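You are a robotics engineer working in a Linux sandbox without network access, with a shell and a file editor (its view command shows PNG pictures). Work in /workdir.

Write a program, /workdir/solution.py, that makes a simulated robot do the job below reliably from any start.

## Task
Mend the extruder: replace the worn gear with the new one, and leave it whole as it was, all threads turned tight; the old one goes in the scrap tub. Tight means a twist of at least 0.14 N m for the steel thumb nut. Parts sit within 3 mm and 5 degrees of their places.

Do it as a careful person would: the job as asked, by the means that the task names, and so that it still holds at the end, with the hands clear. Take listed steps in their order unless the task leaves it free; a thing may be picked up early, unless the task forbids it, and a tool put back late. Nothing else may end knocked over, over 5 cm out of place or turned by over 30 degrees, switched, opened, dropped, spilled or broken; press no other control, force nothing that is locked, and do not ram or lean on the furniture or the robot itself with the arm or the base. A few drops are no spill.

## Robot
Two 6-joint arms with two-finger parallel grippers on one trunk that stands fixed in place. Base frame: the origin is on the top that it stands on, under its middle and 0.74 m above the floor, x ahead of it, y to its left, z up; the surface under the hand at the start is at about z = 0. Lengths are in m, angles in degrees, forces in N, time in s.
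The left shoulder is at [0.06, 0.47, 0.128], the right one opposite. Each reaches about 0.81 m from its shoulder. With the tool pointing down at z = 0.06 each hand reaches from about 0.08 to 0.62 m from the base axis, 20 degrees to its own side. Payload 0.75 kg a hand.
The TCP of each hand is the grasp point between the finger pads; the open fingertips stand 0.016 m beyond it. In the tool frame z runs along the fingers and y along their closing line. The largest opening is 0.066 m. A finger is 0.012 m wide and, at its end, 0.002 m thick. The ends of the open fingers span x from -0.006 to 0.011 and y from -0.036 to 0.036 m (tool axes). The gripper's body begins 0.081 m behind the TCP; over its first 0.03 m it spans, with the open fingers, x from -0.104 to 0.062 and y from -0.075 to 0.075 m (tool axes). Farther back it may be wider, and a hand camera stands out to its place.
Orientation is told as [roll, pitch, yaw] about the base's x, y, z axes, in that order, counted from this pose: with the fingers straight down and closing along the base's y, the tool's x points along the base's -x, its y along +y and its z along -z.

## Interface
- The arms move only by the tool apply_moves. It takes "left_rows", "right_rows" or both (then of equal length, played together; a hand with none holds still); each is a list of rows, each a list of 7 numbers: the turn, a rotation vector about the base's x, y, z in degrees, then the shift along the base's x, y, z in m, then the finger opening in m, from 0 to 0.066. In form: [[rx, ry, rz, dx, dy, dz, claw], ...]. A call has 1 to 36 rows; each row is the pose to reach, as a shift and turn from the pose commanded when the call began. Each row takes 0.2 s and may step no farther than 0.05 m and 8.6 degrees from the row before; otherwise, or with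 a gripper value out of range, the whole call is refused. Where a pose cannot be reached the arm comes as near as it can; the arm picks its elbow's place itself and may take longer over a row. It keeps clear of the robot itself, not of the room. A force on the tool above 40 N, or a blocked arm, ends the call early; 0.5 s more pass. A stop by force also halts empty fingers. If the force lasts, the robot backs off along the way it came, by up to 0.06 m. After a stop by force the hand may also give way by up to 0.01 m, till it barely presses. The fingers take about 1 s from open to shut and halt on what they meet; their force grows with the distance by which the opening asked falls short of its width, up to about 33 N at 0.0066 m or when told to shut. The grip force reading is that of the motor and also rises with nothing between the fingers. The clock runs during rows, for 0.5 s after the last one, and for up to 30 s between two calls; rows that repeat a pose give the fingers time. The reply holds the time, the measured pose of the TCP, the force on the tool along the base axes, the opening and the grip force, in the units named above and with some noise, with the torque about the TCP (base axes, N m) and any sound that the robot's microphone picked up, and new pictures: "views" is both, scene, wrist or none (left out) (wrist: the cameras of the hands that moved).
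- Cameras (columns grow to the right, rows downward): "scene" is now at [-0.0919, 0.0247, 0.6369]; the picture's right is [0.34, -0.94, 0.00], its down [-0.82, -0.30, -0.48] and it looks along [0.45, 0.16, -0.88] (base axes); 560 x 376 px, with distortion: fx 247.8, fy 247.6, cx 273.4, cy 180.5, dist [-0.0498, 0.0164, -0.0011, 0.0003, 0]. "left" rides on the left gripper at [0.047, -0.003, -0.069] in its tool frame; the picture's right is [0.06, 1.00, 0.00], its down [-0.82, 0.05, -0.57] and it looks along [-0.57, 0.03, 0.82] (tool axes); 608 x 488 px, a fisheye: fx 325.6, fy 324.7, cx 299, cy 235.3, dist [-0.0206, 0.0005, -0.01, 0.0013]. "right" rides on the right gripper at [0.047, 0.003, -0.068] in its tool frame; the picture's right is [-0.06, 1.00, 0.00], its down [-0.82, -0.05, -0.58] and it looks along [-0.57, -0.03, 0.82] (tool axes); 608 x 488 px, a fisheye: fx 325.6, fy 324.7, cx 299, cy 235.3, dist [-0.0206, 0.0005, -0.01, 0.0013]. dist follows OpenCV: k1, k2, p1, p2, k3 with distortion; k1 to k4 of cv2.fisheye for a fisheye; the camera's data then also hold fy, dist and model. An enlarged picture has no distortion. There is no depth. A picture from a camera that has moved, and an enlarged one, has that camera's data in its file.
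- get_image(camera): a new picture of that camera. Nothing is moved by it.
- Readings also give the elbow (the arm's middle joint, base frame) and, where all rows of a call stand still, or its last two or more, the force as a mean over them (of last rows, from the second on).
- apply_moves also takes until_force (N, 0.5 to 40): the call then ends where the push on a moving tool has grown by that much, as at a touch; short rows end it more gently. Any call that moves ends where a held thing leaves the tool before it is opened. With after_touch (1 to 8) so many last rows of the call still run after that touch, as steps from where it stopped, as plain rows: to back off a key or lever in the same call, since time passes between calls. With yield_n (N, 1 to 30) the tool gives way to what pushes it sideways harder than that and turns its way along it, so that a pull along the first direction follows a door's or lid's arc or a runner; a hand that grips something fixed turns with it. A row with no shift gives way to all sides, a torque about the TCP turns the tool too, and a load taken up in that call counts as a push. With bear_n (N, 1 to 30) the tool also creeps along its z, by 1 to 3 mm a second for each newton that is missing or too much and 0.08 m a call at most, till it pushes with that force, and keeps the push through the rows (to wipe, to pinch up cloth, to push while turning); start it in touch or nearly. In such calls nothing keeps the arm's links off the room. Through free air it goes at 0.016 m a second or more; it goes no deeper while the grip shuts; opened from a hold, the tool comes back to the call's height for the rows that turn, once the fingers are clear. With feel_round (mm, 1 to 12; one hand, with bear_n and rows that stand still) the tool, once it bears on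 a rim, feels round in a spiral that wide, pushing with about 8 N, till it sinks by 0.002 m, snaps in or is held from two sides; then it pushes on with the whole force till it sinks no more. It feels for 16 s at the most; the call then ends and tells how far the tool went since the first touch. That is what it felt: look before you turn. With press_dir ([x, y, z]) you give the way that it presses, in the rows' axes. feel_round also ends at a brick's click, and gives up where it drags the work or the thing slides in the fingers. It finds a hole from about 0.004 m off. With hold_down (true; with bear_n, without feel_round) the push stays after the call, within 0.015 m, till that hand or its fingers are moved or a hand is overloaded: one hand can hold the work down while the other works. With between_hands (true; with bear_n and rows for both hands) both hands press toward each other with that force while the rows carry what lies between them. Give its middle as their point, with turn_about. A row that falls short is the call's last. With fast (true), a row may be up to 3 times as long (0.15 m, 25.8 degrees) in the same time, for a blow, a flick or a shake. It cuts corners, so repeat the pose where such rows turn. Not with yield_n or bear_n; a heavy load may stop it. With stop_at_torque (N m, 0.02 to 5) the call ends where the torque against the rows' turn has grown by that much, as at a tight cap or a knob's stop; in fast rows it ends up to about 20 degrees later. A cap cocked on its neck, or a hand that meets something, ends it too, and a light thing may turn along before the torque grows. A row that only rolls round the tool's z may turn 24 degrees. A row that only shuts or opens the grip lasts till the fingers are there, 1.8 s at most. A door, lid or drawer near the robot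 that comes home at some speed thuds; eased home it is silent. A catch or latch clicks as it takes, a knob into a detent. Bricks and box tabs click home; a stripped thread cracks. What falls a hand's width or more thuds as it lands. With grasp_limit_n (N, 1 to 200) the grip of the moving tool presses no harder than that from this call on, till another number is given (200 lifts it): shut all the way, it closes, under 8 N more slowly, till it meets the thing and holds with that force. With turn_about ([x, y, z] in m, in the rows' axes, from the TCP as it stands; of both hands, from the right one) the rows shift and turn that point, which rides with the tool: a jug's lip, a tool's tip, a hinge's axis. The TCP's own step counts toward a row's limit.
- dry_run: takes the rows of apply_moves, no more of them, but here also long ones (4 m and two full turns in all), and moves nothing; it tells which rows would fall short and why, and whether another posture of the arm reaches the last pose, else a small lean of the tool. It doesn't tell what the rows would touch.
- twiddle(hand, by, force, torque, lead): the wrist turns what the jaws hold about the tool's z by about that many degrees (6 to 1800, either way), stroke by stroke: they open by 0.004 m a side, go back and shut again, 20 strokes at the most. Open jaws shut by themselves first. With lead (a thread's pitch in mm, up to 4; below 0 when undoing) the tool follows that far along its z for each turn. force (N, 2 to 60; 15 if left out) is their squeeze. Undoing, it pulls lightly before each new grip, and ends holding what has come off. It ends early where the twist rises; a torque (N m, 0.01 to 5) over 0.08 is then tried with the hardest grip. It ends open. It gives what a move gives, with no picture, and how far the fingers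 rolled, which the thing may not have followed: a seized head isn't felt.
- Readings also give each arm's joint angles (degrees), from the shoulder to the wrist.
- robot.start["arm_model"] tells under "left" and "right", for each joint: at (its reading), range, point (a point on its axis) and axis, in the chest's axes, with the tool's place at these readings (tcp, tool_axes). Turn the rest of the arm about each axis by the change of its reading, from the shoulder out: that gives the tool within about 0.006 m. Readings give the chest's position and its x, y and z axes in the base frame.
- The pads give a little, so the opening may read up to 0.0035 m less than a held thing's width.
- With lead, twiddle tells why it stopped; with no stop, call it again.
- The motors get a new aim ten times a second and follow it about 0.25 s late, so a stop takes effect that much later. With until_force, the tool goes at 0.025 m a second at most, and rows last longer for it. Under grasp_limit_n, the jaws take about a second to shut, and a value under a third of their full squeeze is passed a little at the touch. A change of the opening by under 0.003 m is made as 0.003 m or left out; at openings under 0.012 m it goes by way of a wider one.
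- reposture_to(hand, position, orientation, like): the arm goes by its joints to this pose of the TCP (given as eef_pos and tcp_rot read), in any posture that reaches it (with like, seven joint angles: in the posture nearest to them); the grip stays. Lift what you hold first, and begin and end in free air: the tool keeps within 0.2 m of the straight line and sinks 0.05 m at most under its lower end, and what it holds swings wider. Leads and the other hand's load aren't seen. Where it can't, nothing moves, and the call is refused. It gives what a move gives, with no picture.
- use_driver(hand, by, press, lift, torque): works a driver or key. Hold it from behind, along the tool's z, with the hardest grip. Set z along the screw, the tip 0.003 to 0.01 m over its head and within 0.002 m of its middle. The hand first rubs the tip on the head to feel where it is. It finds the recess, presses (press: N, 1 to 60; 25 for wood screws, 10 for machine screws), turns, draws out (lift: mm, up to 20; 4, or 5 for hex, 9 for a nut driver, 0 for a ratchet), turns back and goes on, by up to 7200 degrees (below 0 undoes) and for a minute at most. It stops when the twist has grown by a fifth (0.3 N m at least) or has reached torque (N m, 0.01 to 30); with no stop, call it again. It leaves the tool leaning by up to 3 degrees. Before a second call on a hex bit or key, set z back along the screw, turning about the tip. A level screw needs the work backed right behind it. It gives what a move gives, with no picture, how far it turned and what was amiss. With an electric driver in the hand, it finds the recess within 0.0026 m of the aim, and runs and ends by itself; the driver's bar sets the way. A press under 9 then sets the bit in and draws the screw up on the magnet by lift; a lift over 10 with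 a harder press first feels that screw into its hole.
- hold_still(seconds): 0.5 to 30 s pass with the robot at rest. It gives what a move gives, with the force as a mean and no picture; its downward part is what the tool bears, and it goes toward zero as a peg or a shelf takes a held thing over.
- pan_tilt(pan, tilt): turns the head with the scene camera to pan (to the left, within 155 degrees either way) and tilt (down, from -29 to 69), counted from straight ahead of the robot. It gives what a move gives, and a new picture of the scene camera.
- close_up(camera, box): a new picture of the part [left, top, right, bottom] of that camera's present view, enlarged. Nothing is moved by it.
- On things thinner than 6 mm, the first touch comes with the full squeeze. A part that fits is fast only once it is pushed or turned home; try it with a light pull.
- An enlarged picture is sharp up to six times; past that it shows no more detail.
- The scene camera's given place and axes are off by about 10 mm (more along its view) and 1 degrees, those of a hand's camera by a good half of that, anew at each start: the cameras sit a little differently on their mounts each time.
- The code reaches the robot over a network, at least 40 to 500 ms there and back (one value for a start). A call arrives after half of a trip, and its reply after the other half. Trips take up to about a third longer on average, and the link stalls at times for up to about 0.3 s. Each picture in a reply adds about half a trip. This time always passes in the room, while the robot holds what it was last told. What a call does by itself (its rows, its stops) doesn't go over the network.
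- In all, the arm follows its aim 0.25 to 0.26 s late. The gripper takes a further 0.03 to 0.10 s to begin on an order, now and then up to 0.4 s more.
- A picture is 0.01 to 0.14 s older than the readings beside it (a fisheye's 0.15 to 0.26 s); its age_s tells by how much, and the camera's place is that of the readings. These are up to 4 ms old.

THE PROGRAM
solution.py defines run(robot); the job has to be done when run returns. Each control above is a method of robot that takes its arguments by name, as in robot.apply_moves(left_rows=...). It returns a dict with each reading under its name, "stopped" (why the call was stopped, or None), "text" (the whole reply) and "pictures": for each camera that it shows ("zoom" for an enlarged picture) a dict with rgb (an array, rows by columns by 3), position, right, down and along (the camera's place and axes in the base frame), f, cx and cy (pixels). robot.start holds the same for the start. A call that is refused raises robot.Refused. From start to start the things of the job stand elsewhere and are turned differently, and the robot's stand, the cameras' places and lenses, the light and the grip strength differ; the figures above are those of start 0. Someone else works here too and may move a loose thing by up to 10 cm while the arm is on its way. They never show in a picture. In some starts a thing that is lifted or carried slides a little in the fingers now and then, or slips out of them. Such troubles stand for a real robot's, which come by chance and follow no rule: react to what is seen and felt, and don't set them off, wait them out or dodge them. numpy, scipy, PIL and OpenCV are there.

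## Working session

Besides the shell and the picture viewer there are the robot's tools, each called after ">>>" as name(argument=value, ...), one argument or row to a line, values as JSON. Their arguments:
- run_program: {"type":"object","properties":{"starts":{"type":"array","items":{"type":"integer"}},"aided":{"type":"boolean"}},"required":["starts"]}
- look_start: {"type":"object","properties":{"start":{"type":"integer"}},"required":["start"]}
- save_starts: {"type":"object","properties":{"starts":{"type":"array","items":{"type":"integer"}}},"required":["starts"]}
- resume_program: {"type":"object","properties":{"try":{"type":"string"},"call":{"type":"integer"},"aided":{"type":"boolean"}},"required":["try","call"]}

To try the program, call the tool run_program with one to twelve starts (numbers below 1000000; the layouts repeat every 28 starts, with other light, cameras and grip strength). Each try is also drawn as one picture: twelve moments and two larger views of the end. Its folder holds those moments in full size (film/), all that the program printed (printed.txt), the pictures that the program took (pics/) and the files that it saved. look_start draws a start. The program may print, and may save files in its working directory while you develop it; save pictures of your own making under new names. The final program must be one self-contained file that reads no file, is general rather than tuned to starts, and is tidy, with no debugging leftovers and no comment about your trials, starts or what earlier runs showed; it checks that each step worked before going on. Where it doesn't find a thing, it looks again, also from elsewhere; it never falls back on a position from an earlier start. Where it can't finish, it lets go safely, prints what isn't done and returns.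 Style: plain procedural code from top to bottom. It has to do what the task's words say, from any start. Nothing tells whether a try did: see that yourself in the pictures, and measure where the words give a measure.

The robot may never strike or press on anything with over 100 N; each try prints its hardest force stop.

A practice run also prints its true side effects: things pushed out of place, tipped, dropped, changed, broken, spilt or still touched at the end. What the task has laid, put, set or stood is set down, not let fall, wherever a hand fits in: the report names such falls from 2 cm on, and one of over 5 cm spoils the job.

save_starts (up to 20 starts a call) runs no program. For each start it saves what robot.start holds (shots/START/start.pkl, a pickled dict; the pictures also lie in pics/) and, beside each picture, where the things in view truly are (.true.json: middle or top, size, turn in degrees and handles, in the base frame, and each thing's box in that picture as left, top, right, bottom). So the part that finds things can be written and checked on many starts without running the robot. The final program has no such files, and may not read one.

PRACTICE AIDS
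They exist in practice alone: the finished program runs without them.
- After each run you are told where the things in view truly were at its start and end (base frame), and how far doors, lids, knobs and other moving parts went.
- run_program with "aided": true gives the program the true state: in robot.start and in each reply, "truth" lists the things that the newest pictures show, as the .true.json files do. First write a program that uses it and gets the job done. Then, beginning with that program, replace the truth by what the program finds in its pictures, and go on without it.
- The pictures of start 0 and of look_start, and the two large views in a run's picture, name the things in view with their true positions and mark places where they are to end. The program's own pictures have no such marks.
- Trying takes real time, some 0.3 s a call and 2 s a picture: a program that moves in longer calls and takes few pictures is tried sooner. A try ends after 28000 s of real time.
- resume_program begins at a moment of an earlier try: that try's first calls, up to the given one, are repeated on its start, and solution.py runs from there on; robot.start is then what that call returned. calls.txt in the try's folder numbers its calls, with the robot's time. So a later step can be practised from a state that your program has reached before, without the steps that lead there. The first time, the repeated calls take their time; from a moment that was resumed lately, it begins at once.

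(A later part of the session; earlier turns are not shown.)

```bash
cd /workdir && sed -n 1,480p sol.py
```

```text
"""Mend the extruder: strip the stack, scrap the worn gear, build it up again and tighten the nuts.

Lengths are in mm and angles in degrees. A pose is a 4 x 4 matrix, in the base frame unless said
otherwise. A step is a rotation vector and a shift, six numbers in the base's axes.
"""
import re

import cv2
import numpy as np
from numpy.linalg import inv, norm
from scipy.spatial.transform import Rotation


# ---------------------------------------------------------------------------- poses and shapes

def pose(turn=(0, 0, 0), shift=(0, 0, 0)):
    T = np.eye(4)
    T[:3, :3] = Rotation.from_rotvec(np.radians(turn)).as_matrix()
    T[:3, 3] = shift
    return T


def at(x, y, z, yaw=0.):
    return pose((0, 0, yaw), (x, y, z))


def turn_of(T):
    return np.degrees(Rotation.from_matrix(T[:3, :3]).as_rotvec())


def yaw_of(T):
    return np.degrees(np.arctan2(-T[0, 1], T[1, 1]))


def tilt_of(T):
    return np.degrees(np.arccos(min(abs(T[2, 2]), 1.)))


def wrap(angle):
    return (angle + 180) % 360 - 180


def carry(T, points):
    return np.asarray(points) @ T[:3, :3].T + T[:3, 3]


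def nudge(T, step):
    return pose(turn_of(pose(step[:3]) @ T), T[:3, 3] + step[3:])


def gap(A, B):
    """The step that takes pose A to pose B."""
    return np.r_[turn_of(B @ inv(A)), B[:3, 3] - A[:3, 3]]


def raised(T, height):
    return at(0, 0, height) @ T


def apart(A, B):
    return norm(A[:2, 3] - B[:2, 3])


def ring(r, z, y=0.):
    a = np.radians(np.arange(0, 360, 7.5))
    return np.column_stack([r * np.cos(a), y + r * np.sin(a), np.full(len(a), z)])


def rod(r, low, high, y=0.):
    return np.vstack([ring(r, low, y), ring(r, high, y)])


def slab(half_x, half_y, low, high, corner=0., chamfer=0.):
    layers = []
    for inset, z in ((chamfer, low), (0, low + chamfer), (0, high - chamfer), (chamfer, high)):
        arc = ring(corner - inset, z)[:13:2] + [half_x - corner, half_y - corner, 0]
        layers += [arc * [sx, sy, 1] for sx in (-1, 1) for sy in (-1, 1)]
    return np.vstack(layers)


def lattice(xs, ys, zs):
    return np.array([[x, y, z] for x in xs for y in ys for z in zs], float)


# ---------------------------------------------------------------------------- what things look like
# A model lists convex bodies from front to back: (kind of edge or None, corners, hides those behind).
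# A part's origin is the middle of its underside, the extruder's is on the bench under the bridge.

STUD_Y, STUD_TIP, SHAFT_Y, SHAFT_TIP = 54., 107., -7.7, 93.2
NUT_DOWN, NUT_LOOSE, PITCH = 95., 100., .8
TIGHT = .14     # N m

GEAR = {'model': [('dark', ring(2.7, 27.5), False), ('any', rod(7.95, 18, 27.5), True),
                  ('any', ring(21, 17.8), True)],
        'rings': [(2.7, 27.5), (7.9, 27.5), (21, 17.8)],
        'half': (23.5, 23.5, 14), 'width': 16, 'grip': 23.7}
BEARING = {'model': [('light', ring(4.44, 8), False), ('dark', ring(6.31, 8), False)],
           'rings': [(4.44, 8), (6.31, 8)], 'half': (8, 8, 4), 'width': 16, 'grip': 6.5}
NUT = {'model': [('any', ring(3.3, 12.1), False), ('any', ring(8.67, 12.1), True)],
       'rings': [(3.3, 12.1), (8.67, 12.1)], 'half': (9, 9, 6), 'width': 18, 'grip': 7.5}
BRIDGE = {'model': [('dark', ring(2.93, 10, y), False) for y in (-STUD_Y, SHAFT_Y, STUD_Y)]
          + [('orange', slab(12, 64, 0, 10), True)],
          'half': (12, 64, 5), 'width': 24, 'grip': 7.}
SHAPE = {'right nut': NUT, 'left nut': NUT, 'bridge': BRIDGE, 'bearing': BEARING,
         'worn gear': GEAR, 'new gear': GEAR}
# For each part: its y on the extruder, the height at which it rests there, and the tip of its pin.
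SEAT = {'right nut': (-STUD_Y, NUT_LOOSE, STUD_TIP), 'left nut': (STUD_Y, NUT_LOOSE, STUD_TIP),
        'bridge': (0., 85., STUD_TIP), 'bearing': (SHAFT_Y, 76., SHAFT_TIP),
        'worn gear': (SHAFT_Y, 48., SHAFT_TIP), 'new gear': (SHAFT_Y, 48., SHAFT_TIP)}

# The robot. Points of a finger are in the tool frame, with y counted from its inner face.
SHOULDER = {'right': np.array([60., -470., 128.]), 'left': np.array([60., 470., 128.])}
SHOULDER_RADIUS = 115.      # a part that is nearer than this to the arm's base cannot be lifted straight up
FINGER_TIP = np.array([[8.39, 0, 16], [-1.38, -.16, 15.68], [8.39, 1.57, 16], [-16.45, 4.08, -25],
                       [12.42, 11.17, -5]])
FINGER = [np.array([[8.39, 0, 16], [-1.38, -.16, 15.68], [8.39, 1.57, 16], [-25, 6.5, -48],
                    [16.3, 20.3, -25], [15, 4, -25]]),
          np.array([[-25, 6.5, -48], [20, 6, -25], [22, 20, -22], [22, 70, -22], [-25, 70, -48]])]
GRIPPER = np.vstack([lattice((-17, 13), (-27, 27), (-10,)), lattice((-25, 18), (-55, -35, 35, 55), (-45,)),
                     lattice((-20, 30), range(-75, 76, 25), (-81, -105)),
                     lattice((62,), (-20, 20), (-60, -100)),
                     lattice((-55, -80, -104), (-28, 0, 28), (-90,)), lattice((-118,), (-28, 0, 28), (-120,)),
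                     ring(50, -200)[::6]])
PAD = np.array([2.5, 0., 12.])      # where the fingers hold a thing
WRIST, ARM_LENGTH = 200., 598.      # from the TCP back to the wrist, and from there to the shoulder at most
TRAVEL = 175.                       # commanded height at which a carried part clears the extruder
WALL = 330.                         # the gripper stays short of this x
HAND_VIEW = (140, 40, 460, 340)
BENCH = (-130., 290., -440., 440.)  # x and y limits of the area that is searched
HANDY = np.array([5., -225.])       # the middle of the right hand's best working area
LEANS = (0, 6, -6, 12, -12, 17, -17, 22, -22, 30, -30, 40, -40)

NOW = {}        # the newest readings
ARM = {}        # for each hand: commanded pose, calibration and what it holds
ROOM = {}       # extruder, tub, leaflet, free bench and the scene camera's calibration
PLACE = {}      # where each part was last seen
MOUNTED = set()
TWISTS = {}     # for each nut, the twist of each tightening stroke


def extruder_model():
    """The extruder with the parts that are on it."""
    model = []
    for nut in ('right nut', 'left nut'):
        y = SEAT[nut][0]
        if nut in MOUNTED:
            model.append((None, rod(9, NUT_DOWN, NUT_LOOSE + 12, y), True))
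        else:
            model.append(('any', np.vstack([ring(1.5, STUD_TIP, y), rod(2.53, 96, 105.5, y)]), True))
    if 'bridge' in MOUNTED:
        model.append(('orange', slab(12, 64, 85, 95), True))
    else:
        model.append(('any', ring(1.7, SHAFT_TIP, SHAFT_Y), False))
    if MOUNTED & {'worn gear', 'new gear'}:
        model += [(None, rod(24, 58, 66, SHAFT_Y), True), (None, rod(8, 66, 84, SHAFT_Y), True)]
    return model + [('blue', rod(6.4, 48, 85, y), True) for y in (-STUD_Y, STUD_Y)] + [
        (None, slab(5, 40, 48, 57) + [25, -14, 0], True),
        ('blue', slab(30.08, 63.95, 42.3, 48.3, 5.5, .8), True),
        ('plate', slab(45.2, 80.3, 1.2, 5.2, 5.6, .8), True)]


def seat_of(part, z=None):
    y, rest, _ = SEAT[part]
    return ROOM['extruder'] @ at(0, y, rest if z is None else z)


# ---------------------------------------------------------------------------- vision

def ramp(value, zero, one):
    return np.clip((value - zero) / (one - zero), 0, 1)


def likeness(kind, rgb):
    """How much these colours look like this kind of surface, from 0 to 1."""
    level = np.log(rgb + 8.)
    red, blue = level[..., 0] - level[..., 1], level[..., 2] - level[..., 1]
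    if kind == 'blue':
        return ramp(blue - red, .35, .65)
    if kind == 'orange':
        return ramp(red, .42, .6) * ramp(-blue, .2, .45)
    if kind == 'red':
        return ramp(red, .6, .8) * ramp(-blue, .45, .25)
    return ramp(-blue, .17, .3) * ramp(red, .55, .45)


def edge_gate(kind, inside, outside):
    """How well the colours on the two sides suit this kind of edge."""
    if kind in ('blue', 'orange'):
        return likeness(kind, inside) * (1 - likeness(kind, outside))
    if kind == 'plate':
        return (1 - likeness('wood', inside)) * (1 - likeness('blue', inside)) * likeness('wood', outside)
    if kind == 'finger':
        return ramp(inside.max(-1), 110, 70) * ramp(outside.max(-1) - inside.max(-1), 10, 40)
    if kind == 'dark':
        return ramp(outside.mean(-1) / (inside.mean(-1) + 5), 1.15, 1.6)
    if kind == 'light':
        return edge_gate('dark', outside, inside)
    return 1.


def project(pic, points):
    q = carry(inv(pic['eye']), points)
    return q[..., :2] / np.maximum(q[..., 2:], 1.) * pic['f'] + [pic['cx'], pic['cy']]


def sample(image, pixels):
    pixels = pixels.astype('f4')
    return cv2.remap(image, pixels[..., 0], pixels[..., 1], cv2.INTER_LINEAR)


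def hide(mask, pixels):
    hull = cv2.convexHull(np.clip(pixels, -9000, 9000).round().astype(np.int32))
    cv2.fillConvexPoly(mask, hull, 1)
    cv2.polylines(mask, [hull], True, 1, 8)


def outlines(pic, model, T, spacing):
    """For each body: its kind of edge, and the visible points of its outline with their normals."""
    hidden = pic['hidden'].copy()
    found = []
    for kind, corners, hides in model:
        pixels = project(pic, carry(T, corners))
        if kind:
            first = cv2.convexHull(pixels.astype('f4'), returnPoints=False)[:, 0]
            second = np.roll(first, -1)
            side = pixels[second] - pixels[first]
            length = norm(side, axis=1) + 1e-9
            ends = np.r_[0, np.cumsum(length)]
            count = int(np.clip(ends[-1] / spacing, 16, 600))
            along = (np.arange(count) + .5) * ends[-1] / count
            k = np.searchsorted(ends, along) - 1
            share = ((along - ends[k]) / length[k])[:, None]
            points = corners[first[k]] * (1 - share) + corners[second[k]] * share
            normals = side[k, ::-1] * [1, -1] / length[k, None]
            where = project(pic, carry(T, points))
            seen = (where > 8).all(1) & (where < np.array(hidden.shape[::-1]) - 9).all(1)
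            seen[seen] = hidden[where[seen, 1].astype(int), where[seen, 0].astype(int)] == 0
            if seen.any():
                found.append((kind, points[seen], normals[seen], where[seen]))
        if hides:
            hide(hidden, pixels)
    return found


def find_edges(pic, kind, where, normals, reach):
    """The best edge of this kind within reach along each normal, and how far it is to be trusted."""
    line = where[:, None] + normals[:, None] * np.arange(-reach - 5, reach + 6)[:, None]
    across = (normals[:, ::-1] * [1.5, -1.5])[:, None]
    profile = sum(sample(pic['rgb'], line + k * across) for k in (-1, 0, 1)) / 3
    shifted = [profile[:, k:k + 2 * reach + 3] for k in range(9)]
    slope = norm(shifted[3] - shifted[5], axis=2) * (np.minimum(shifted[2], shifted[6]).max(2) > 0)
    score = slope * edge_gate(kind, sum(shifted[:3]) / 3, sum(shifted[6:]) / 3)
    score = score[:, 1:-1] * (slope[:, 1:-1] >= np.maximum(slope[:, :-2], slope[:, 2:]))
    best = np.argmax(score * (1 - .5 * (np.arange(-reach, reach + 1) / (reach + 1)) ** 2), 1)
    rows = np.arange(len(where))
    before, peak, after = (slope[rows, best + k] for k in range(3))
    fine = np.clip(.5 * (before - after) / np.minimum(before - 2 * peak + after, -1e-6), -.5, .5)
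    return where + normals * (best - reach + fine)[:, None], ramp(score[rows, best], 6, 25)


def fit(pic, model, T, slack, reaches=(10, 6, 3, 3), spacing=4):
    """Lay a model on the picture's edges, starting at pose T, which may be off by about slack
    (degrees, mm). Gives the pose, and the number and share of outline points that found their edge."""
    start, eye = T, pic['eye']
    stiffness = 1 / np.repeat(slack, 3) ** 2.
    for reach in reaches:
        bodies = [(points, normals) + find_edges(pic, kind, where, normals, reach)
                  for kind, points, normals, where in outlines(pic, model, T, spacing)]
        if not bodies:
            return T, 0, 0.
        points, normals, edges, trust = (np.concatenate(column) for column in zip(*bodies))
        for k in range(6):
            world = carry(T, points)
            q = carry(inv(eye), world)
            miss = ((edges - project(pic, world)) * normals).sum(1)
            pull = np.column_stack([normals, -(normals * q[:, :2]).sum(1) / q[:, 2]]) @ eye[:3, :3].T
            pull *= pic['f'] / q[:, 2:]
            J = np.hstack([np.radians(np.cross(world - T[:3, 3], pull)), pull])
            scale = max(.6, reach * .6 * .7 ** k)
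            weight = trust / (scale + miss ** 2 / scale) ** 2
            T = nudge(T, np.linalg.solve(J.T @ (J * weight[:, None]) + np.diag(stiffness),
                                         J.T @ (weight * miss) + stiffness * gap(T, start)))
    good = (trust > .3) & (abs(miss) < 1.3)
    return T, int(good.sum()), float(good.mean())


def best_shift(pic, model, T, shifts):
    """The pose, of T moved by these shifts, at which the outlines part the right colours best."""
    image = cv2.GaussianBlur(pic['rgb'], (0, 0), 1.5)
    total = np.zeros(len(shifts))
    for kind, points, normals, _ in outlines(pic, model, T, 12):
        if kind != 'any':
            where = project(pic, carry(T, points)[None] + shifts[:, None])
            inside, outside = sample(image, where - 6 * normals), sample(image, where + 6 * normals)
            total += (edge_gate(kind, inside, outside) * (outside.max(-1) > 0)).sum(1)
    return at(*shifts[np.argmax(total)]) @ T


def plane(area, z, cell):
    """A grid of points at height z; its rows go along x and its columns along y."""
    x, y = np.meshgrid(np.arange(area[0], area[1], cell), np.arange(area[2], area[3], cell), indexing='ij')
    return np.dstack([x, y, np.full(x.shape, float(z))])


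def top_view(pics, points):
    """The colours at these points, each from the first picture that shows it, and which are shown."""
    image, shown = np.zeros(points.shape, 'f4'), np.zeros(points.shape[:2], bool)
    for pic in pics:
        where = project(pic, points)
        colour = sample(pic['rgb'], where)
        new = ~shown & (sample(1 - pic['hidden'].astype('f4'), where) > .99) & (colour.max(2) > 0)
        image[new] = colour[new]
        shown |= new
    return image, shown


def patches(pics, kind, area, z, least):
    """Poses of the patches of this colour at height z that cover so many square mm, largest first.
    A pose's y runs along the patch."""
    points = plane(area, z, 1.)
    mask = (likeness(kind, top_view(pics, points)[0]) > .5).astype('u1')
    mask = cv2.morphologyEx(mask, cv2.MORPH_CLOSE, np.ones((5, 5)))
    contours = cv2.findContours(mask, cv2.RETR_EXTERNAL, cv2.CHAIN_APPROX_NONE)[0]
    found = []
    for contour in sorted(contours, key=cv2.contourArea, reverse=True):
        if cv2.contourArea(contour) > least:
            corners = cv2.boxPoints(cv2.minAreaRect(contour))[:, ::-1] + points[0, 0, :2]
            side = max(corners[1] - corners[0], corners[2] - corners[1], key=norm)
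            found.append(at(*corners.mean(0), z, np.degrees(np.arctan(-side[0] / (side[1] + 1e-9)))))
    return found


def ring_centres(pics, rings, area, z, cell, count):
    """Poses on a surface at height z where the pictures best show these rings (radius, height)."""
    total = 0.
    for radius, height in rings:
        image, shown = top_view(pics, plane(area, z + height, cell))
        level = cv2.GaussianBlur(np.log(image + 20), (0, 0), .8)
        dx, dy = np.gradient(level, axis=(0, 1))
        strength = (dx ** 2 + dy ** 2).sum(2) + .001
        field = ((dx + 1j * dy) ** 2).sum(2) / strength * cv2.erode(shown.astype('u1'), np.ones((7, 7)))
        size = int(radius / cell) + 4
        x, y = np.mgrid[-size:size + 1, -size:size + 1]
        band = np.exp(-(np.hypot(x, y) - radius / cell) ** 2 / 2)
        kernel = band / band.sum() * np.exp(2j * np.arctan2(y, x))
        total = total + cv2.filter2D(field.real, -1, kernel.real) + cv2.filter2D(field.imag, -1, kernel.imag)
    peaks = np.argwhere((total == cv2.dilate(total, np.ones((15, 15)))) & (total > .1 * len(rings)))
    peaks = sorted(peaks, key=lambda p: -total[p[0], p[1]])[:count]
    return [at(area[0] + i * cell, area[2] + j * cell, z) for i, j in peaks]


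def colour_suits(pic, part, T):
    """Tells the parts apart whose edges are alike, and a lying bridge's ends by its middle hole."""
    def colour(r, z, y=0.):
        return np.median(sample(pic['rgb'], project(pic, carry(T, ring(r, z, y)))[None])[0], axis=0)
    if SHAPE[part] is GEAR:
        red, _, blue = colour(5.5, 28)
        return (blue > .6 * red) == (part == 'new gear')
    if SHAPE[part] is NUT:
        top = colour(5.4, 12).mean()
        return top > .6 * min(colour(3.9, 12).mean(), colour(7.3, 12).mean())
    if part == 'bridge' and T[2, 3] < 25:
        return colour(2, 10, SHAFT_Y)[0] < .75 * colour(5.5, 10, SHAFT_Y)[0]
    return True


def confirm(pic, part, guesses, slack):
    """The best fit of the part from these guesses, or None where none is convincing."""
    best, most = None, 0.
    for guess in guesses:
        T, count, share = fit(pic, SHAPE[part]['model'], guess, slack, (8, 5, 3, 3), 3)
        log('  fit', part, brief(T), count, round(share, 2), bool(colour_suits(pic, part, T)))  #D
        least = {'worn gear': .38, 'new gear': .5, 'bridge': .7}.get(part, .58)
        if count >= 25 and share > least and count * share > most and colour_suits(pic, part, T):
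            best, most = T, count * share
    return best


def around(T, reach):
    return T[0, 3] - reach, T[0, 3] + reach, T[1, 3] - reach, T[1, 3] + reach


def guesses_for(pics, part, area, z, cell):
    """Where in the area the part might stand on a surface at height z, likeliest first."""
    if part == 'bridge':
        return [T @ at(0, 0, -10, yaw) for T in patches(pics, 'orange', area, z + 10, 1000)[:3]
                for yaw in (0, 180)]
    taken = [(ROOM['extruder'], 45, 80)] + [(T, *SHAPE[other]['half'][:2]) for other, T in PLACE.items()
                                            if other != part and other not in MOUNTED]
    return [T for T in ring_centres(pics, SHAPE[part]['rings'], area, z, cell, 12)
            if all(norm((inv(box) @ T)[:2, 3] / half, 4) > 1 for box, *half in taken)][:5]


def guesses_near(pic, part, T, z):
    """Guesses from a hand's picture, which may show the bridge only in part."""
    guesses = guesses_for([pic], part, around(T, 120), z, .5)
    if part == 'bridge':
        shifts = lattice((-2, 0, 2), range(-40, 41, 2), (0,))
        return [best_shift(pic, BRIDGE['model'], guess, shifts @ guess[:3, :3].T) for guess in guesses]
    return guesses


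# ---------------------------------------------------------------------------- moving an arm

def measured(hand):
    """The tool's pose as the motors tell it."""
    turn = Rotation.from_euler('xyz', NOW[hand + '_tcp_rot'], degrees=True).as_rotvec()
    return pose(np.degrees(turn), 1000 * np.array(NOW[hand + '_eef_pos'])) @ pose((0, 180, 0))


def other_than(hand):
    return 'left' if hand == 'right' else 'right'


def facing(hand):
    """The yaw at which the hand's camera looks along the extruder, from its own side."""
    return 90 if hand == 'right' else -90


def opening(hand):
    return 1000 * NOW[hand + '_width']


def heading(hand, T):
    """The direction from the shoulder to the wrist when the tool is at T."""
    x, y, _ = carry(T, (0, 0, -WRIST)) - SHOULDER[hand]
    return np.degrees(np.arctan2(y, x))


def roll_of(hand, T):
    return wrap(yaw_of(T) - heading(hand, T))


def reading_error(hand, T):
    """The step from the measured to the true pose near T. Its turn swings round with the arm."""
    error = ARM[hand]['error']
    return np.r_[carry(at(0, 0, 0, heading(hand, T)), error[:3]), error[3:]]


def tool(hand):
    """The tool's true pose."""
    return nudge(measured(hand), reading_error(hand, measured(hand)))


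def command_for(hand, T):
    return nudge(T, -reading_error(hand, T))


def stance(point, yaw, lean=0.):
    """The tool pose with its pads at the point, the fingers leaning away from the camera's side."""
    return at(*point, yaw) @ pose((0, 180 - lean, 0)) @ at(*-PAD)


def between(hand, A, B, mm=25., degrees=8.):
    """Poses from A to B, turning the way round that keeps the wrist within its range."""
    yaw = roll_of(hand, B) - roll_of(hand, A) + wrap(heading(hand, B) - heading(hand, A))
    turn = np.array([0, 0, yaw, 0, 0, 0])
    rest = gap(nudge(A, turn), B)
    count = int(max(norm(rest[3:]) / mm, (abs(yaw) + norm(rest[:3])) / degrees)) + 1
    return [nudge(nudge(A, turn * s), rest * s) for s in np.arange(1, count + 1) / count]


def rows_for(hand, commands):
    arm = ARM[hand]
    return [(np.r_[gap(arm['aim'], T), arm['width']] / [1, 1, 1, 1000, 1000, 1000, 1000]).tolist()
            for T in commands]


def send(robot, hand, commands, width=None, torque=None):
    """Run through these commanded poses. A stop is an error, but for a turn that is to go up to
    a torque: that tells whether the torque was met or the fingers slipped off."""
    arm = ARM[hand]
    arm['width'] = arm['width'] if width is None else width
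    arm['parked'] = False
    options = {} if torque is None else {'stop_at_torque': torque}
    for k in range(0, len(commands), 36):
        batch = commands[k:k + 36]
        NOW.update(robot.apply_moves(**{hand + '_rows': rows_for(hand, batch)}, **options))
        trouble, rest = NOW['stopped'], gap(measured(hand), batch[-1])
        if 'out of reach' in NOW['text'] and (norm(rest[:3]) > 4 or norm(rest[3:] / (1, 1, 2.5)) > 10):
```

```bash
cd /workdir && sed -n 480,960p sol.py
```

```text
        if 'out of reach' in NOW['text'] and (norm(rest[:3]) > 4 or norm(rest[3:] / (1, 1, 2.5)) > 10):
            trouble = trouble or 'the arm fell short'
        arm['aim'] = measured(hand) if trouble else batch[-1]
        if trouble and torque and ('torque' in trouble or 'left the tool' in trouble):
            return True
        if trouble:
            raise RuntimeError(trouble)
    return False


def follow(robot, hand, commands, mm=25.):
    """Go in straight lines from one commanded pose to the next, and come to rest."""
    path = [ARM[hand]['aim']]
    for T in commands:
        path += between(hand, path[-1], T, mm)
    send(robot, hand, path[1:] + path[-1:])


def fingers(robot, hand, width):
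    send(robot, hand, [ARM[hand]['aim']], width)


def rise(robot, hand, height, mm=12.):
    """Go straight up until the tool truly is at this height."""
    for _ in range(3):
        if tool(hand)[2, 3] > height:
            return
        goal = command_for(hand, tool(hand))[2, 3] + height - tool(hand)[2, 3]
        follow(robot, hand, [raised(ARM[hand]['aim'], max(goal + 20 - ARM[hand]['aim'][2, 3], 8))], mm)


def reset_aim(robot, hand):
    """Rows are relative. Name the present pose outright, so that the commanded pose is known exactly."""
    aim = ARM[hand]['aim']
    angles = Rotation.from_matrix((aim @ pose((0, 180, 0)))[:3, :3]).as_euler('xyz', degrees=True)
    try:
        NOW.update(robot.reposture_to(hand=hand, position=(aim[:3, 3] / 1000).tolist(),
                                      orientation=angles.tolist(), like=NOW[hand + '_joint angles']))
    except robot.Refused:
        return
    if NOW['stopped']:
        ARM[hand]['aim'] = measured(hand)
        raise RuntimeError(NOW['stopped'])


def in_lane(hand, T):
    """The pose moved to the line over the extruder, along which the hand may turn freely.
    It keeps its yaw, unless that would take the wrist to the end of its range."""
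    moved = pose(turn_of(T), (ROOM['extruder'][0, 3], np.clip(T[1, 3], -290, 290), TRAVEL))
    swing = wrap(heading(hand, moved) - heading(hand, T))
    return nudge(moved, np.array([0, 0, swing * (abs(roll_of(hand, T) - swing) > 160), 0, 0, 0]))


def along_lane(hand, here, there):
    """Commanded poses in the lane. Wide turns are made on the hand's own side, away from the mast."""
    lane = [in_lane(hand, here), in_lane(hand, there)]
    if norm(gap(here, there)[:3]) > 25:
        side = np.sign(SHOULDER[hand][1])
        y = side * max(min(side * end[1, 3] for end in lane), 190)
        lane[1:1] = [at(0, y - end[1, 3], 0) @ end for end in lane]
    return lane


def route(hand, T):
    """Commanded poses that lead to the true pose T: up, along the lane and down."""
    here, there = ARM[hand]['aim'], command_for(hand, T)
    if apart(here, there) < 25 and norm(gap(here, there)[:3]) < 15:
        return [raised(there, max(here[2, 3] - there[2, 3], 0)), there]
    up, down = (raised(end, max(TRAVEL - end[2, 3], 0)) for end in (here, there))
    return [up] + along_lane(hand, here, there) + [down, there]


def park(robot, hand):
    """Take the hand up and aside, clear of the other arm and of the scene camera's view."""
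    arm = ARM[hand]
    if arm['parked']:
        return
    side = np.sign(SHOULDER[hand][1])
    rest = at(140, 300 * side, 345, -90 * side) @ pose((0, 180, 0))
    if 'extruder' in ROOM:
        rise(robot, hand, TRAVEL - 20)
        way = along_lane(hand, arm['aim'], rest)[:-1] + [raised(in_lane(hand, rest), 90)]
    else:
        back = at(-40, 0, 0) @ arm['aim']
        high = raised(back, max(350 - back[2, 3], 0))
        way = [back, high, pose(turn_of(rest), high[:3, 3])]
        if back[1, 3] * side > 400:
            way += [pose(turn_of(rest), (235, y * side, 350)) for y in (530, 410) if y < back[1, 3] * side]
    follow(robot, hand, way + [rest])
    reset_aim(robot, hand)
    arm['parked'] = True


def travel(robot, hand, T):
    park(robot, other_than(hand))
    if len(route(hand, T)) > 2:
        rise(robot, hand, TRAVEL - 20)
    follow(robot, hand, route(hand, T))
    ARM[hand]['arrival'] = ARM[hand]['aim']


def approach(robot, hand, T, tolerance, point=np.eye(4), tries=6):
    """Bring a point of the tool to where it would be with the tool at T.

    The joints' friction leaves the tool off its command by an amount that depends on how it came.
    So it comes the same way each time, and the command is corrected by what was left."""
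    arm = ARM[hand]
    outward = at(0, 0, 0, heading(hand, T))
    command = nudge(command_for(hand, T), np.r_[0, 0, 0, carry(outward, (.2, -1.2, 2.5))])
    for attempt in range(tries):
        way = [nudge(command, np.r_[0, 0, 3 * side, carry(outward, (-4 * s, 6 * side, 30 * s))])
               for s in (1, 1, .8, .6, .44, .3, .2, .12, .06, 0) for side in [ramp(s, .3, 1)]]
        clear = raised(arm['aim'], max(way[0][2, 3] - arm['aim'][2, 3], 0))
        send(robot, hand, between(hand, arm['aim'], clear) + between(hand, clear, way[0]) + way[1:])
        miss = gap(tool(hand) @ point, T @ point)
        log('  approach', miss.round(2))  #D
        if norm(miss[3:5]) < tolerance and abs(miss[2]) < max(tolerance, .4) and -4 < miss[5] < 2:
            return True
        command = nudge(command, miss * [0, 0, 1, 1, 1, 1] * (1 if attempt == 0 else .7))
    return False


def lower(robot, hand, z, point=np.eye(4), stride=3., beyond=0., push=7.):
    """Let a point of the tool down to height z, and in short steps so far beyond.
    Tells whether it met something: the force grew by push, or the tool stopped following."""
    arm = ARM[hand]
    heights, forces, asked = [(tool(hand) @ point)[2, 3]], [], []
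    while heights[-1] > z - beyond + .5:
        asked.append(np.clip(.8 * (heights[-1] - z), min(stride, 1.5), stride))
        send(robot, hand, [raised(arm['aim'], -asked[-1] * s) for s in (.5, 1)])
        heights.append((tool(hand) @ point)[2, 3])
        forces.append(NOW[hand + '_ft_force'][2])
        log('  lower', (tool(hand) @ point)[:3, 3].round(1), gap(measured(hand), arm['aim'])[3:].round(1), NOW[hand + '_ft_force'])  #D
        back = np.searchsorted(np.cumsum(asked[::-1]), 5) + 1
        stalled = back <= len(asked) and heights[-1 - back] - heights[-1] < .25 * sum(asked[-back:])
        if stalled or forces[-1] > max(np.median(forces[:3]), 3) + push:
            return True
    return False


# ---------------------------------------------------------------------------- choosing how to hold the hand

def obstacles(ignored):
    """Boxes (pose, half sizes) that the gripper has to keep clear of."""
    boxes = [(ROOM['extruder'] @ at(0, 0, 33), (32, 66, 33)), (ROOM['extruder'] @ at(0, 0, 56), (12, 64, 56)),
             (at(WALL + 500, 0, 0), (500, 2000, 2000)), (at(0, 0, -500), (2000, 2000, 505))]
    if 'leaflet' in ROOM:
        boxes.append(ROOM['leaflet'])
    if 'tub' in ROOM and ignored != 'tub':
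        boxes.append((raised(ROOM['tub'], -15), (45, 60, 15)))
    return boxes + [(T @ at(0, 0, SHAPE[part]['half'][2]), SHAPE[part]['half'])
                    for part, T in PLACE.items() if part != ignored and part not in MOUNTED]


def clearance(T, boxes):
    """The least distance of the gripper from the boxes; below 0 where it is in one."""
    least = np.inf
    for box, half in boxes:
        beyond = abs(carry(inv(box) @ T, GRIPPER)) - half
        least = min(least, (norm(np.maximum(beyond, 0), axis=1) + np.minimum(beyond.max(1), 0)).min())
    return least


def within_reach(hand, T, spare=0.):
    """Whether the hand can get to T and straight up from there, with so much of the arm's length to spare."""
    command = command_for(hand, T)
    wrist = carry(raised(command, max(TRAVEL - command[2, 3], 0)), (0, 0, -WRIST)) - SHOULDER[hand]
    return norm(wrist) < ARM_LENGTH - spare and norm(wrist[:2]) > 110 and abs(roll_of(hand, T)) < 166


def passable(robot, hand, commands, exempt=0):
    """Asks the robot whether the arm can go from one of these commanded poses to the next.
    It may be at full stretch in so many rows at the beginning."""
    path = [ARM[hand]['aim']]
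    for command in commands:
        path += between(hand, path[-1], command, 150, 40)
    rows = np.array(rows_for(hand, path[1:]))
    for before, row in zip(rows, rows[1:]):
        if norm(row[:3] - before[:3]) > 180:
            row[:3] *= 1 - 360 / norm(row[:3])
    text = robot.dry_run(**{hand + '_rows': rows.tolist()})['text']
    if 'short' in text and exempt: log('  dry', text[:200])  #D
    short = [int(number) for number in re.findall(r'\d+', text.split('(')[0])]
    return 'short' not in text or 'stretched' in text and max(short, default=99) <= exempt


def tour(hand, T, spare):
    """Commanded poses so far to each side of T."""
    return [at(*shift) @ command_for(hand, T) for shift in ring(spare, -3)[::12]]


def choose(robot, options, ignored=None):
    """Of the options (drawback, hand, tool pose), the hand and pose with most room that can be reached.
    Poses like those that led to a mishap come later."""
    boxes = obstacles(ignored)
    ranked = []
    for drawback, hand, T in options:
        if within_reach(hand, T):
            above = raised(T, max(TRAVEL - 20 - T[2, 3], 0))
            way = between(hand, raised(in_lane(hand, T), -20), above, 40) + between(hand, above, T, 60)
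            room = min(clearance(step, boxes) for step in way)
            drawback += 6 * sum(norm(gap(T, failed)) < 18 for failed in ROOM['mishaps'])
            if room > -10:
                ranked.append((drawback + .02 * abs(roll_of(hand, T)) - min(room, 15), hand, T))
    ranked.sort(key=lambda option: option[0])
    for spare, count in ((8, 200), (2, 600)):
        for _, hand, T in ranked[:count]:
            park(robot, other_than(hand))
            if passable(robot, hand, route(hand, raised(T, 40)) + tour(hand, T, spare), 3):
                log('choose', hand, brief(T), 'roll', round(roll_of(hand, T)), 'cost', round(_, 1), spare)  #D
                ROOM['choice'] = T
                return hand, T
    raise LookupError('no hand gets there')


def leans_for(hand, point):
    """The leans of the fingers with which the hand works at the point with ease."""
    x, y, _ = point - SHOULDER[hand]
    poses = [(lean, stance(point, np.degrees(np.arctan2(y, x)), lean)) for lean in LEANS if abs(lean) <= 30]
    return [lean for lean, T in poses if within_reach(hand, T, 20)]


# ---------------------------------------------------------------------------- looking

def camera_pose(shot):
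    axes = Rotation.from_matrix(np.array([shot['right'], shot['down'], shot['along']]).T)
    return pose(np.degrees(axes.as_rotvec()), 1000 * np.array(shot['position']))


def close_up(robot, camera, box):
    shot = robot.close_up(camera=camera, box=[int(edge) for edge in box])['pictures']['zoom']
    return {'rgb': shot['rgb'].astype('f4'), 'hidden': np.zeros(shot['rgb'].shape[:2], 'u1'),
            'f': shot['f'], 'cx': shot['cx'], 'cy': shot['cy'], 'eye': camera_pose(shot)}


def scene_picture(robot, area, z=0.):
    """An enlarged picture of this area from the scene camera."""
    where = project(ROOM['head'], lattice(area[:2], area[2:], (0, z)))
    size = ROOM['head']['size']
    pic = close_up(robot, 'scene', np.r_[np.maximum(where.min(0), 0), np.minimum(where.max(0), size)])
    pic['eye'] = ROOM['scene error'] @ pic['eye']
    keep('scene', pic)  #D
    return pic


def both_fingers(hand, points):
    return [(points + [0, opening(hand) / 2, 0]) * [1, side, 1] for side in (-1, 1)]


def hand_picture(robot, hand):
    """A picture from the hand's camera, with the fingers masked. The first one also tells, from the
    fingers' edges, how the camera sits on its mount."""
    arm = ARM[hand]
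    pic = close_up(robot, hand, HAND_VIEW)
    if not arm['mount known']:
        pic['eye'] = arm['mount']
        model = [('finger', points, False) for points in both_fingers(hand, FINGER_TIP)]
        span = np.arange(-24, 25, 1.5)
        T = best_shift(pic, model, np.eye(4), lattice(span, span, range(-24, 25, 4)) @ arm['mount'][:3, :3].T)
        T, count, _ = fit(pic, model, T, (.7, 10), (12, 8, 5, 3, 3), 5)
        log('mount', hand, count, round(_, 2), gap(np.eye(4), T).round(2))  #D
        if count > 100:
            arm['mount'], arm['mount known'] = inv(T) @ arm['mount'], True
    pic['eye'] = tool(hand) @ arm['mount']
    for body in FINGER:
        for points in both_fingers(hand, body):
            hide(pic['hidden'], project(pic, carry(tool(hand), points)))
    keep(hand, pic)  #D
    return pic


def take_bearings(pic, hand):
    """Learn from the extruder in the picture where the hand truly is."""
    arm, model = ARM[hand], extruder_model()
    span = range(-8, 9, 2) if arm['sighted'] else range(-40, 41, 2)
    T = best_shift(pic, model, ROOM['extruder'], lattice(span, span, (0,)))
    T = fit(pic, model, T, (5, 10), (20, 14, 10), 6)[0]
    T, count, share = fit(pic, model, T, (5, 10), (10, 6, 3, 3), 5)
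    true = ROOM['extruder'] @ inv(T) @ tool(hand)
    log('bearings', hand, count, round(share, 2), 'change', gap(tool(hand), true).round(2))  #D
    keep('bearings', pic, model, T)  #D
    if count < 110 or share < .5:
        arm['sighted'] = False
        raise RuntimeError('the %s hand does not see the extruder well' % hand)
    error = gap(measured(hand), true)
    arm['error'] = np.r_[carry(at(0, 0, 0, -heading(hand, true)), error[:3]), error[3:]]
    arm['sighted'] = True
    pic['eye'] = tool(hand) @ arm['mount']


def get_acquainted(robot, hand):
    """Before a hand works, it looks at the extruder."""
    arm = ARM[hand]
    if arm['sighted'] and arm['mount known']:
        return
    side = np.sign(SHOULDER[hand][1])
    for x, y in ((0, 40), (-20, 60), (15, 20), (0, 90)):
        point = carry(ROOM['extruder'], (x, y * side, 150))
        travel(robot, hand, stance(point, -90 * side, leans_for(hand, point)[0]))
        if not arm['holds']:
            fingers(robot, hand, 30)
        try:
            take_bearings(hand_picture(robot, hand), hand)
        except RuntimeError:
            continue
        if arm['mount known']:
            return
    raise RuntimeError('the %s hand cannot find the extruder' % hand)


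def look_at(robot, hand, part):
    """Find the part with the hand's camera, near where it is thought to be."""
    pic, guess = hand_picture(robot, hand), PLACE[part]
    if part in MOUNTED:
        take_bearings(pic, hand)
        heights = range(-6, 7, 2) if SHAPE[part] is NUT else (0, 3)
        T = confirm(pic, part, [raised(guess, z) for z in heights], (.5, 2))
    else:
        slack = (3, 5) if part == 'bridge' else (1, 5)
        T = confirm(pic, part, [guess], slack)
        if T is None or apart(T, guess) > 3:
            T = confirm(pic, part, [guess] + guesses_near(pic, part, guess, guess[2, 3]), slack)
    log('look', part, brief(T), truth(part))  #D
    if T is None:
        del PLACE[part]
        raise RuntimeError('the %s is not where it was' % part)
    keep('part', pic, SHAPE[part]['model'], T)  #D
    PLACE[part] = T
    return T


def look_in_hand(robot, hand):
    """Measure how the part lies in the fingers, where it may have slid. Tells whether it was seen."""
    arm = ARM[hand]
    pic, part = hand_picture(robot, hand), arm['holds']
    guess = tool(hand) @ arm['grip']
    T = confirm(pic, part, [guess], (3, 3))
    if T is None or norm(gap(guess, T)[3:]) > 1.5:
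        slides = [at(*shift) for shift in lattice((-6, -3, 0, 3, 6), (0,), (-3, 0, 3, 6))]
        slides += [at(*PAD) @ pose((0, angle, 0)) @ at(*-PAD) for angle in (-36, -24, -12, 12, 24, 36)]
        T = confirm(pic, part, [tool(hand) @ slide @ arm['grip'] for slide in slides], (6, 4))
    log('in hand', part, None if T is None else gap(guess, T).round(2), brief(T), truth(part))  #D
    if T is None:
        return False
    keep('held', pic, SHAPE[part]['model'], T)  #D
    arm['grip'] = inv(tool(hand)) @ T
    return True


def find_extruder(robot):
    """Find the extruder with the scene camera, and correct that camera's pose by it."""
    for pan in (0, 12, -12):
        shot = robot.pan_tilt(pan=pan, tilt=68)['pictures']['scene']
        ROOM['head'] = {'eye': camera_pose(shot), 'size': shot['rgb'].shape[1::-1],
                        'f': shot['f'], 'cx': shot['cx'], 'cy': shot['cy']}
        ROOM['scene error'] = np.eye(4)
        wide = scene_picture(robot, (-50, 250, -280, 280), 100)
        for bridge in sorted(patches([wide], 'orange', BENCH, 90, 1200), key=lambda T: T[0, 3]):
            pic = scene_picture(robot, around(bridge, 90), 100)
            span = range(-20, 21, 2)
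            T = best_shift(pic, extruder_model(), raised(bridge, -90), lattice(span, span, (0,)))
            T, count, share = fit(pic, extruder_model(), T, (1, 12), (14, 10, 6, 3, 3))
            log('extruder', brief(T), count, round(share, 2))  #D
            keep('extruder', pic, extruder_model(), T)  #D
            if count > 120 and share > .55:
                ROOM['extruder'] = at(T[0, 3], T[1, 3], 0, yaw_of(T))
                ROOM['scene error'] = ROOM['extruder'] @ inv(T)
                return
    raise RuntimeError('the extruder was not found')


def find_leaflet(points, wood):
    """The leaflet stands behind the extruder and leans back. Its foot is where the bare bench ends."""
    x, y = points[:, 0, 0], points[0, :, 1]
    covered = ~wood & (cv2.blur(wood.astype('f4'), (1, 30), anchor=(0, 0)) < .2)
    covered[x < ROOM['extruder'][0, 3] + 52] = False
    foot = np.where(covered.any(0), x[covered.argmax(0)], np.inf)
    lines = [(start, slope) for start in np.arange(140, 250, 2.) for slope in np.arange(-.3, .3, .01)]
    start, slope = max(lines, key=lambda line: (abs(foot - line[0] - line[1] * y) < 3).sum())
    on_it = y[abs(foot - start - slope * y) < 4]
    ROOM.pop('leaflet', None)
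    if len(on_it) > 60:
        middle = max(y, key=lambda c: (abs(on_it - c) < 210).sum() - .1 * abs(on_it.mean() - c))
        front = at(start + slope * middle, middle, 0, -np.degrees(np.arctan(slope)))
        ROOM['leaflet'] = (front @ pose((0, 15, 0)) @ at(40, 0, 147), (40, 212, 147))
        log('leaflet', brief(front @ at(77, 0, 0)), len(on_it), truth('leaflet'))  #D


def survey(robot):
    """With the hands out of the way, find the tub, the leaflet and the free bench. Gives the pictures."""
    for hand in ARM:
        park(robot, hand)
    pics = [scene_picture(robot, BENCH[:2] + span) for span in ((BENCH[2], 10), (-10, BENCH[3]))]
    for tub in patches(pics, 'red', BENCH, 30, 4000)[:1]:
        ROOM['tub'] = tub
        log('tub', brief(tub), truth('scrap tub'))  #D
    points = plane(BENCH, 0, 2.)
    image = top_view(pics, points)[0]
    wood = cv2.medianBlur((likeness('wood', image) > .5).astype('u1'), 3) > 0
    find_leaflet(points, wood)
    ROOM['bench'] = (points, wood)
    keep_map(image, wood)  #D
    return pics


def view_pin(robot, part):
    """Hold the right hand over the part's pin, with the fingers open."""
    get_acquainted(robot, 'right')
    travel(robot, 'right', stance(grip_point(part, seat_of(part, SEAT[part][2] + 21)), 90))
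    fingers(robot, 'right', SHAPE[part]['width'] + 10)


def seek_on_pin(robot, part):
    view_pin(robot, part)
    pic, (_, rest, tip) = hand_picture(robot, 'right'), SEAT[part]
    T = confirm(pic, part, [seat_of(part, z) for z in np.arange(rest - 6, tip, 3)], (2, 2))
    if T is None and SHAPE[part] is NUT:
        cocked = [seat_of(part, tip - 4) @ pose(turn) for turn in ring(30, 0)[::3]]
        T = confirm(pic, part, cocked, (8, 3))
    return T if T is not None and apart(T, seat_of(part)) < 5 else None


def seek_from_head(robot, part):
    for guess in guesses_for(survey(robot), part, BENCH, 0, .8):
        pic = scene_picture(robot, around(guess, 80 if part == 'bridge' else 45), 30)
        T = confirm(pic, part, [guess], (3, 3) if part == 'bridge' else (1, 3))
        if T is not None and -15 < T[2, 3] < 22:
            ray = T[:3, 3] - pic['eye'][:3, 3]
            return at(*-ray * T[2, 3] / ray[2]) @ T
    return None


def seek_from_hands(robot, part):
    for hand in ARM:
        get_acquainted(robot, hand)
        side = np.sign(SHOULDER[hand][1])
        for y, x, _ in lattice((40, 120, 200, 280), (90, 0), (0,)):
            view = stance((x, y * side, TRAVEL - 12), facing(hand))
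            if passable(robot, hand, route(hand, view)):
                travel(robot, hand, view)
                pic = hand_picture(robot, hand)
                T = confirm(pic, part, guesses_near(pic, part, view, 0), (3, 5))
                if T is not None and -8 < T[2, 3] < 12:
                    return T
    return None


def search(robot, part):
    """Find a part whose place is not known: on its pin if it was there last, else on the bench."""
    for seek in [seek_on_pin] * (part in MOUNTED) + [seek_from_head, seek_from_hands]:
        T = seek(robot, part)
        log('search', seek.__name__, part, brief(T), truth(part))  #D
        if T is not None:
            PLACE[part] = T
            if seek is not seek_on_pin:
                MOUNTED.discard(part)
            return
    raise RuntimeError('the %s was not found' % part)


# ---------------------------------------------------------------------------- handling parts

def grip_point(part, T, lean=0.):
    return carry(T, (0, 0, SHAPE[part]['grip'] + .08 * abs(lean)))


def holds_for(hand, part, any_way):
    """The ways to hold the part: drawback, the tool's yaw, and how far behind the part's middle it grips."""
    if part != 'bridge':
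        return [(0, yaw, 0) for yaw in ([facing(hand)] if part in MOUNTED else range(0, 360, 10))]
    return [(turn / 20 + back / 2, yaw_of(PLACE[part]) + facing(hand) + turn, back)
            for turn in (0, 180) for back in (0, 20, 40) if any_way or turn + back == 0]


def plan_grip(robot, part, goal=None):
    """The hand and tool pose to pick the part up with, such that the hand can take it on to the goal.
    The plan is made anew if that hand had yet to learn where it truly is."""
    options = []
    for hand in ARM:
        for lean in LEANS if goal is None else leans_for(hand, grip_point(part, goal)):
            for drawback, yaw, back in holds_for(hand, part, goal is None and part not in MOUNTED):
```

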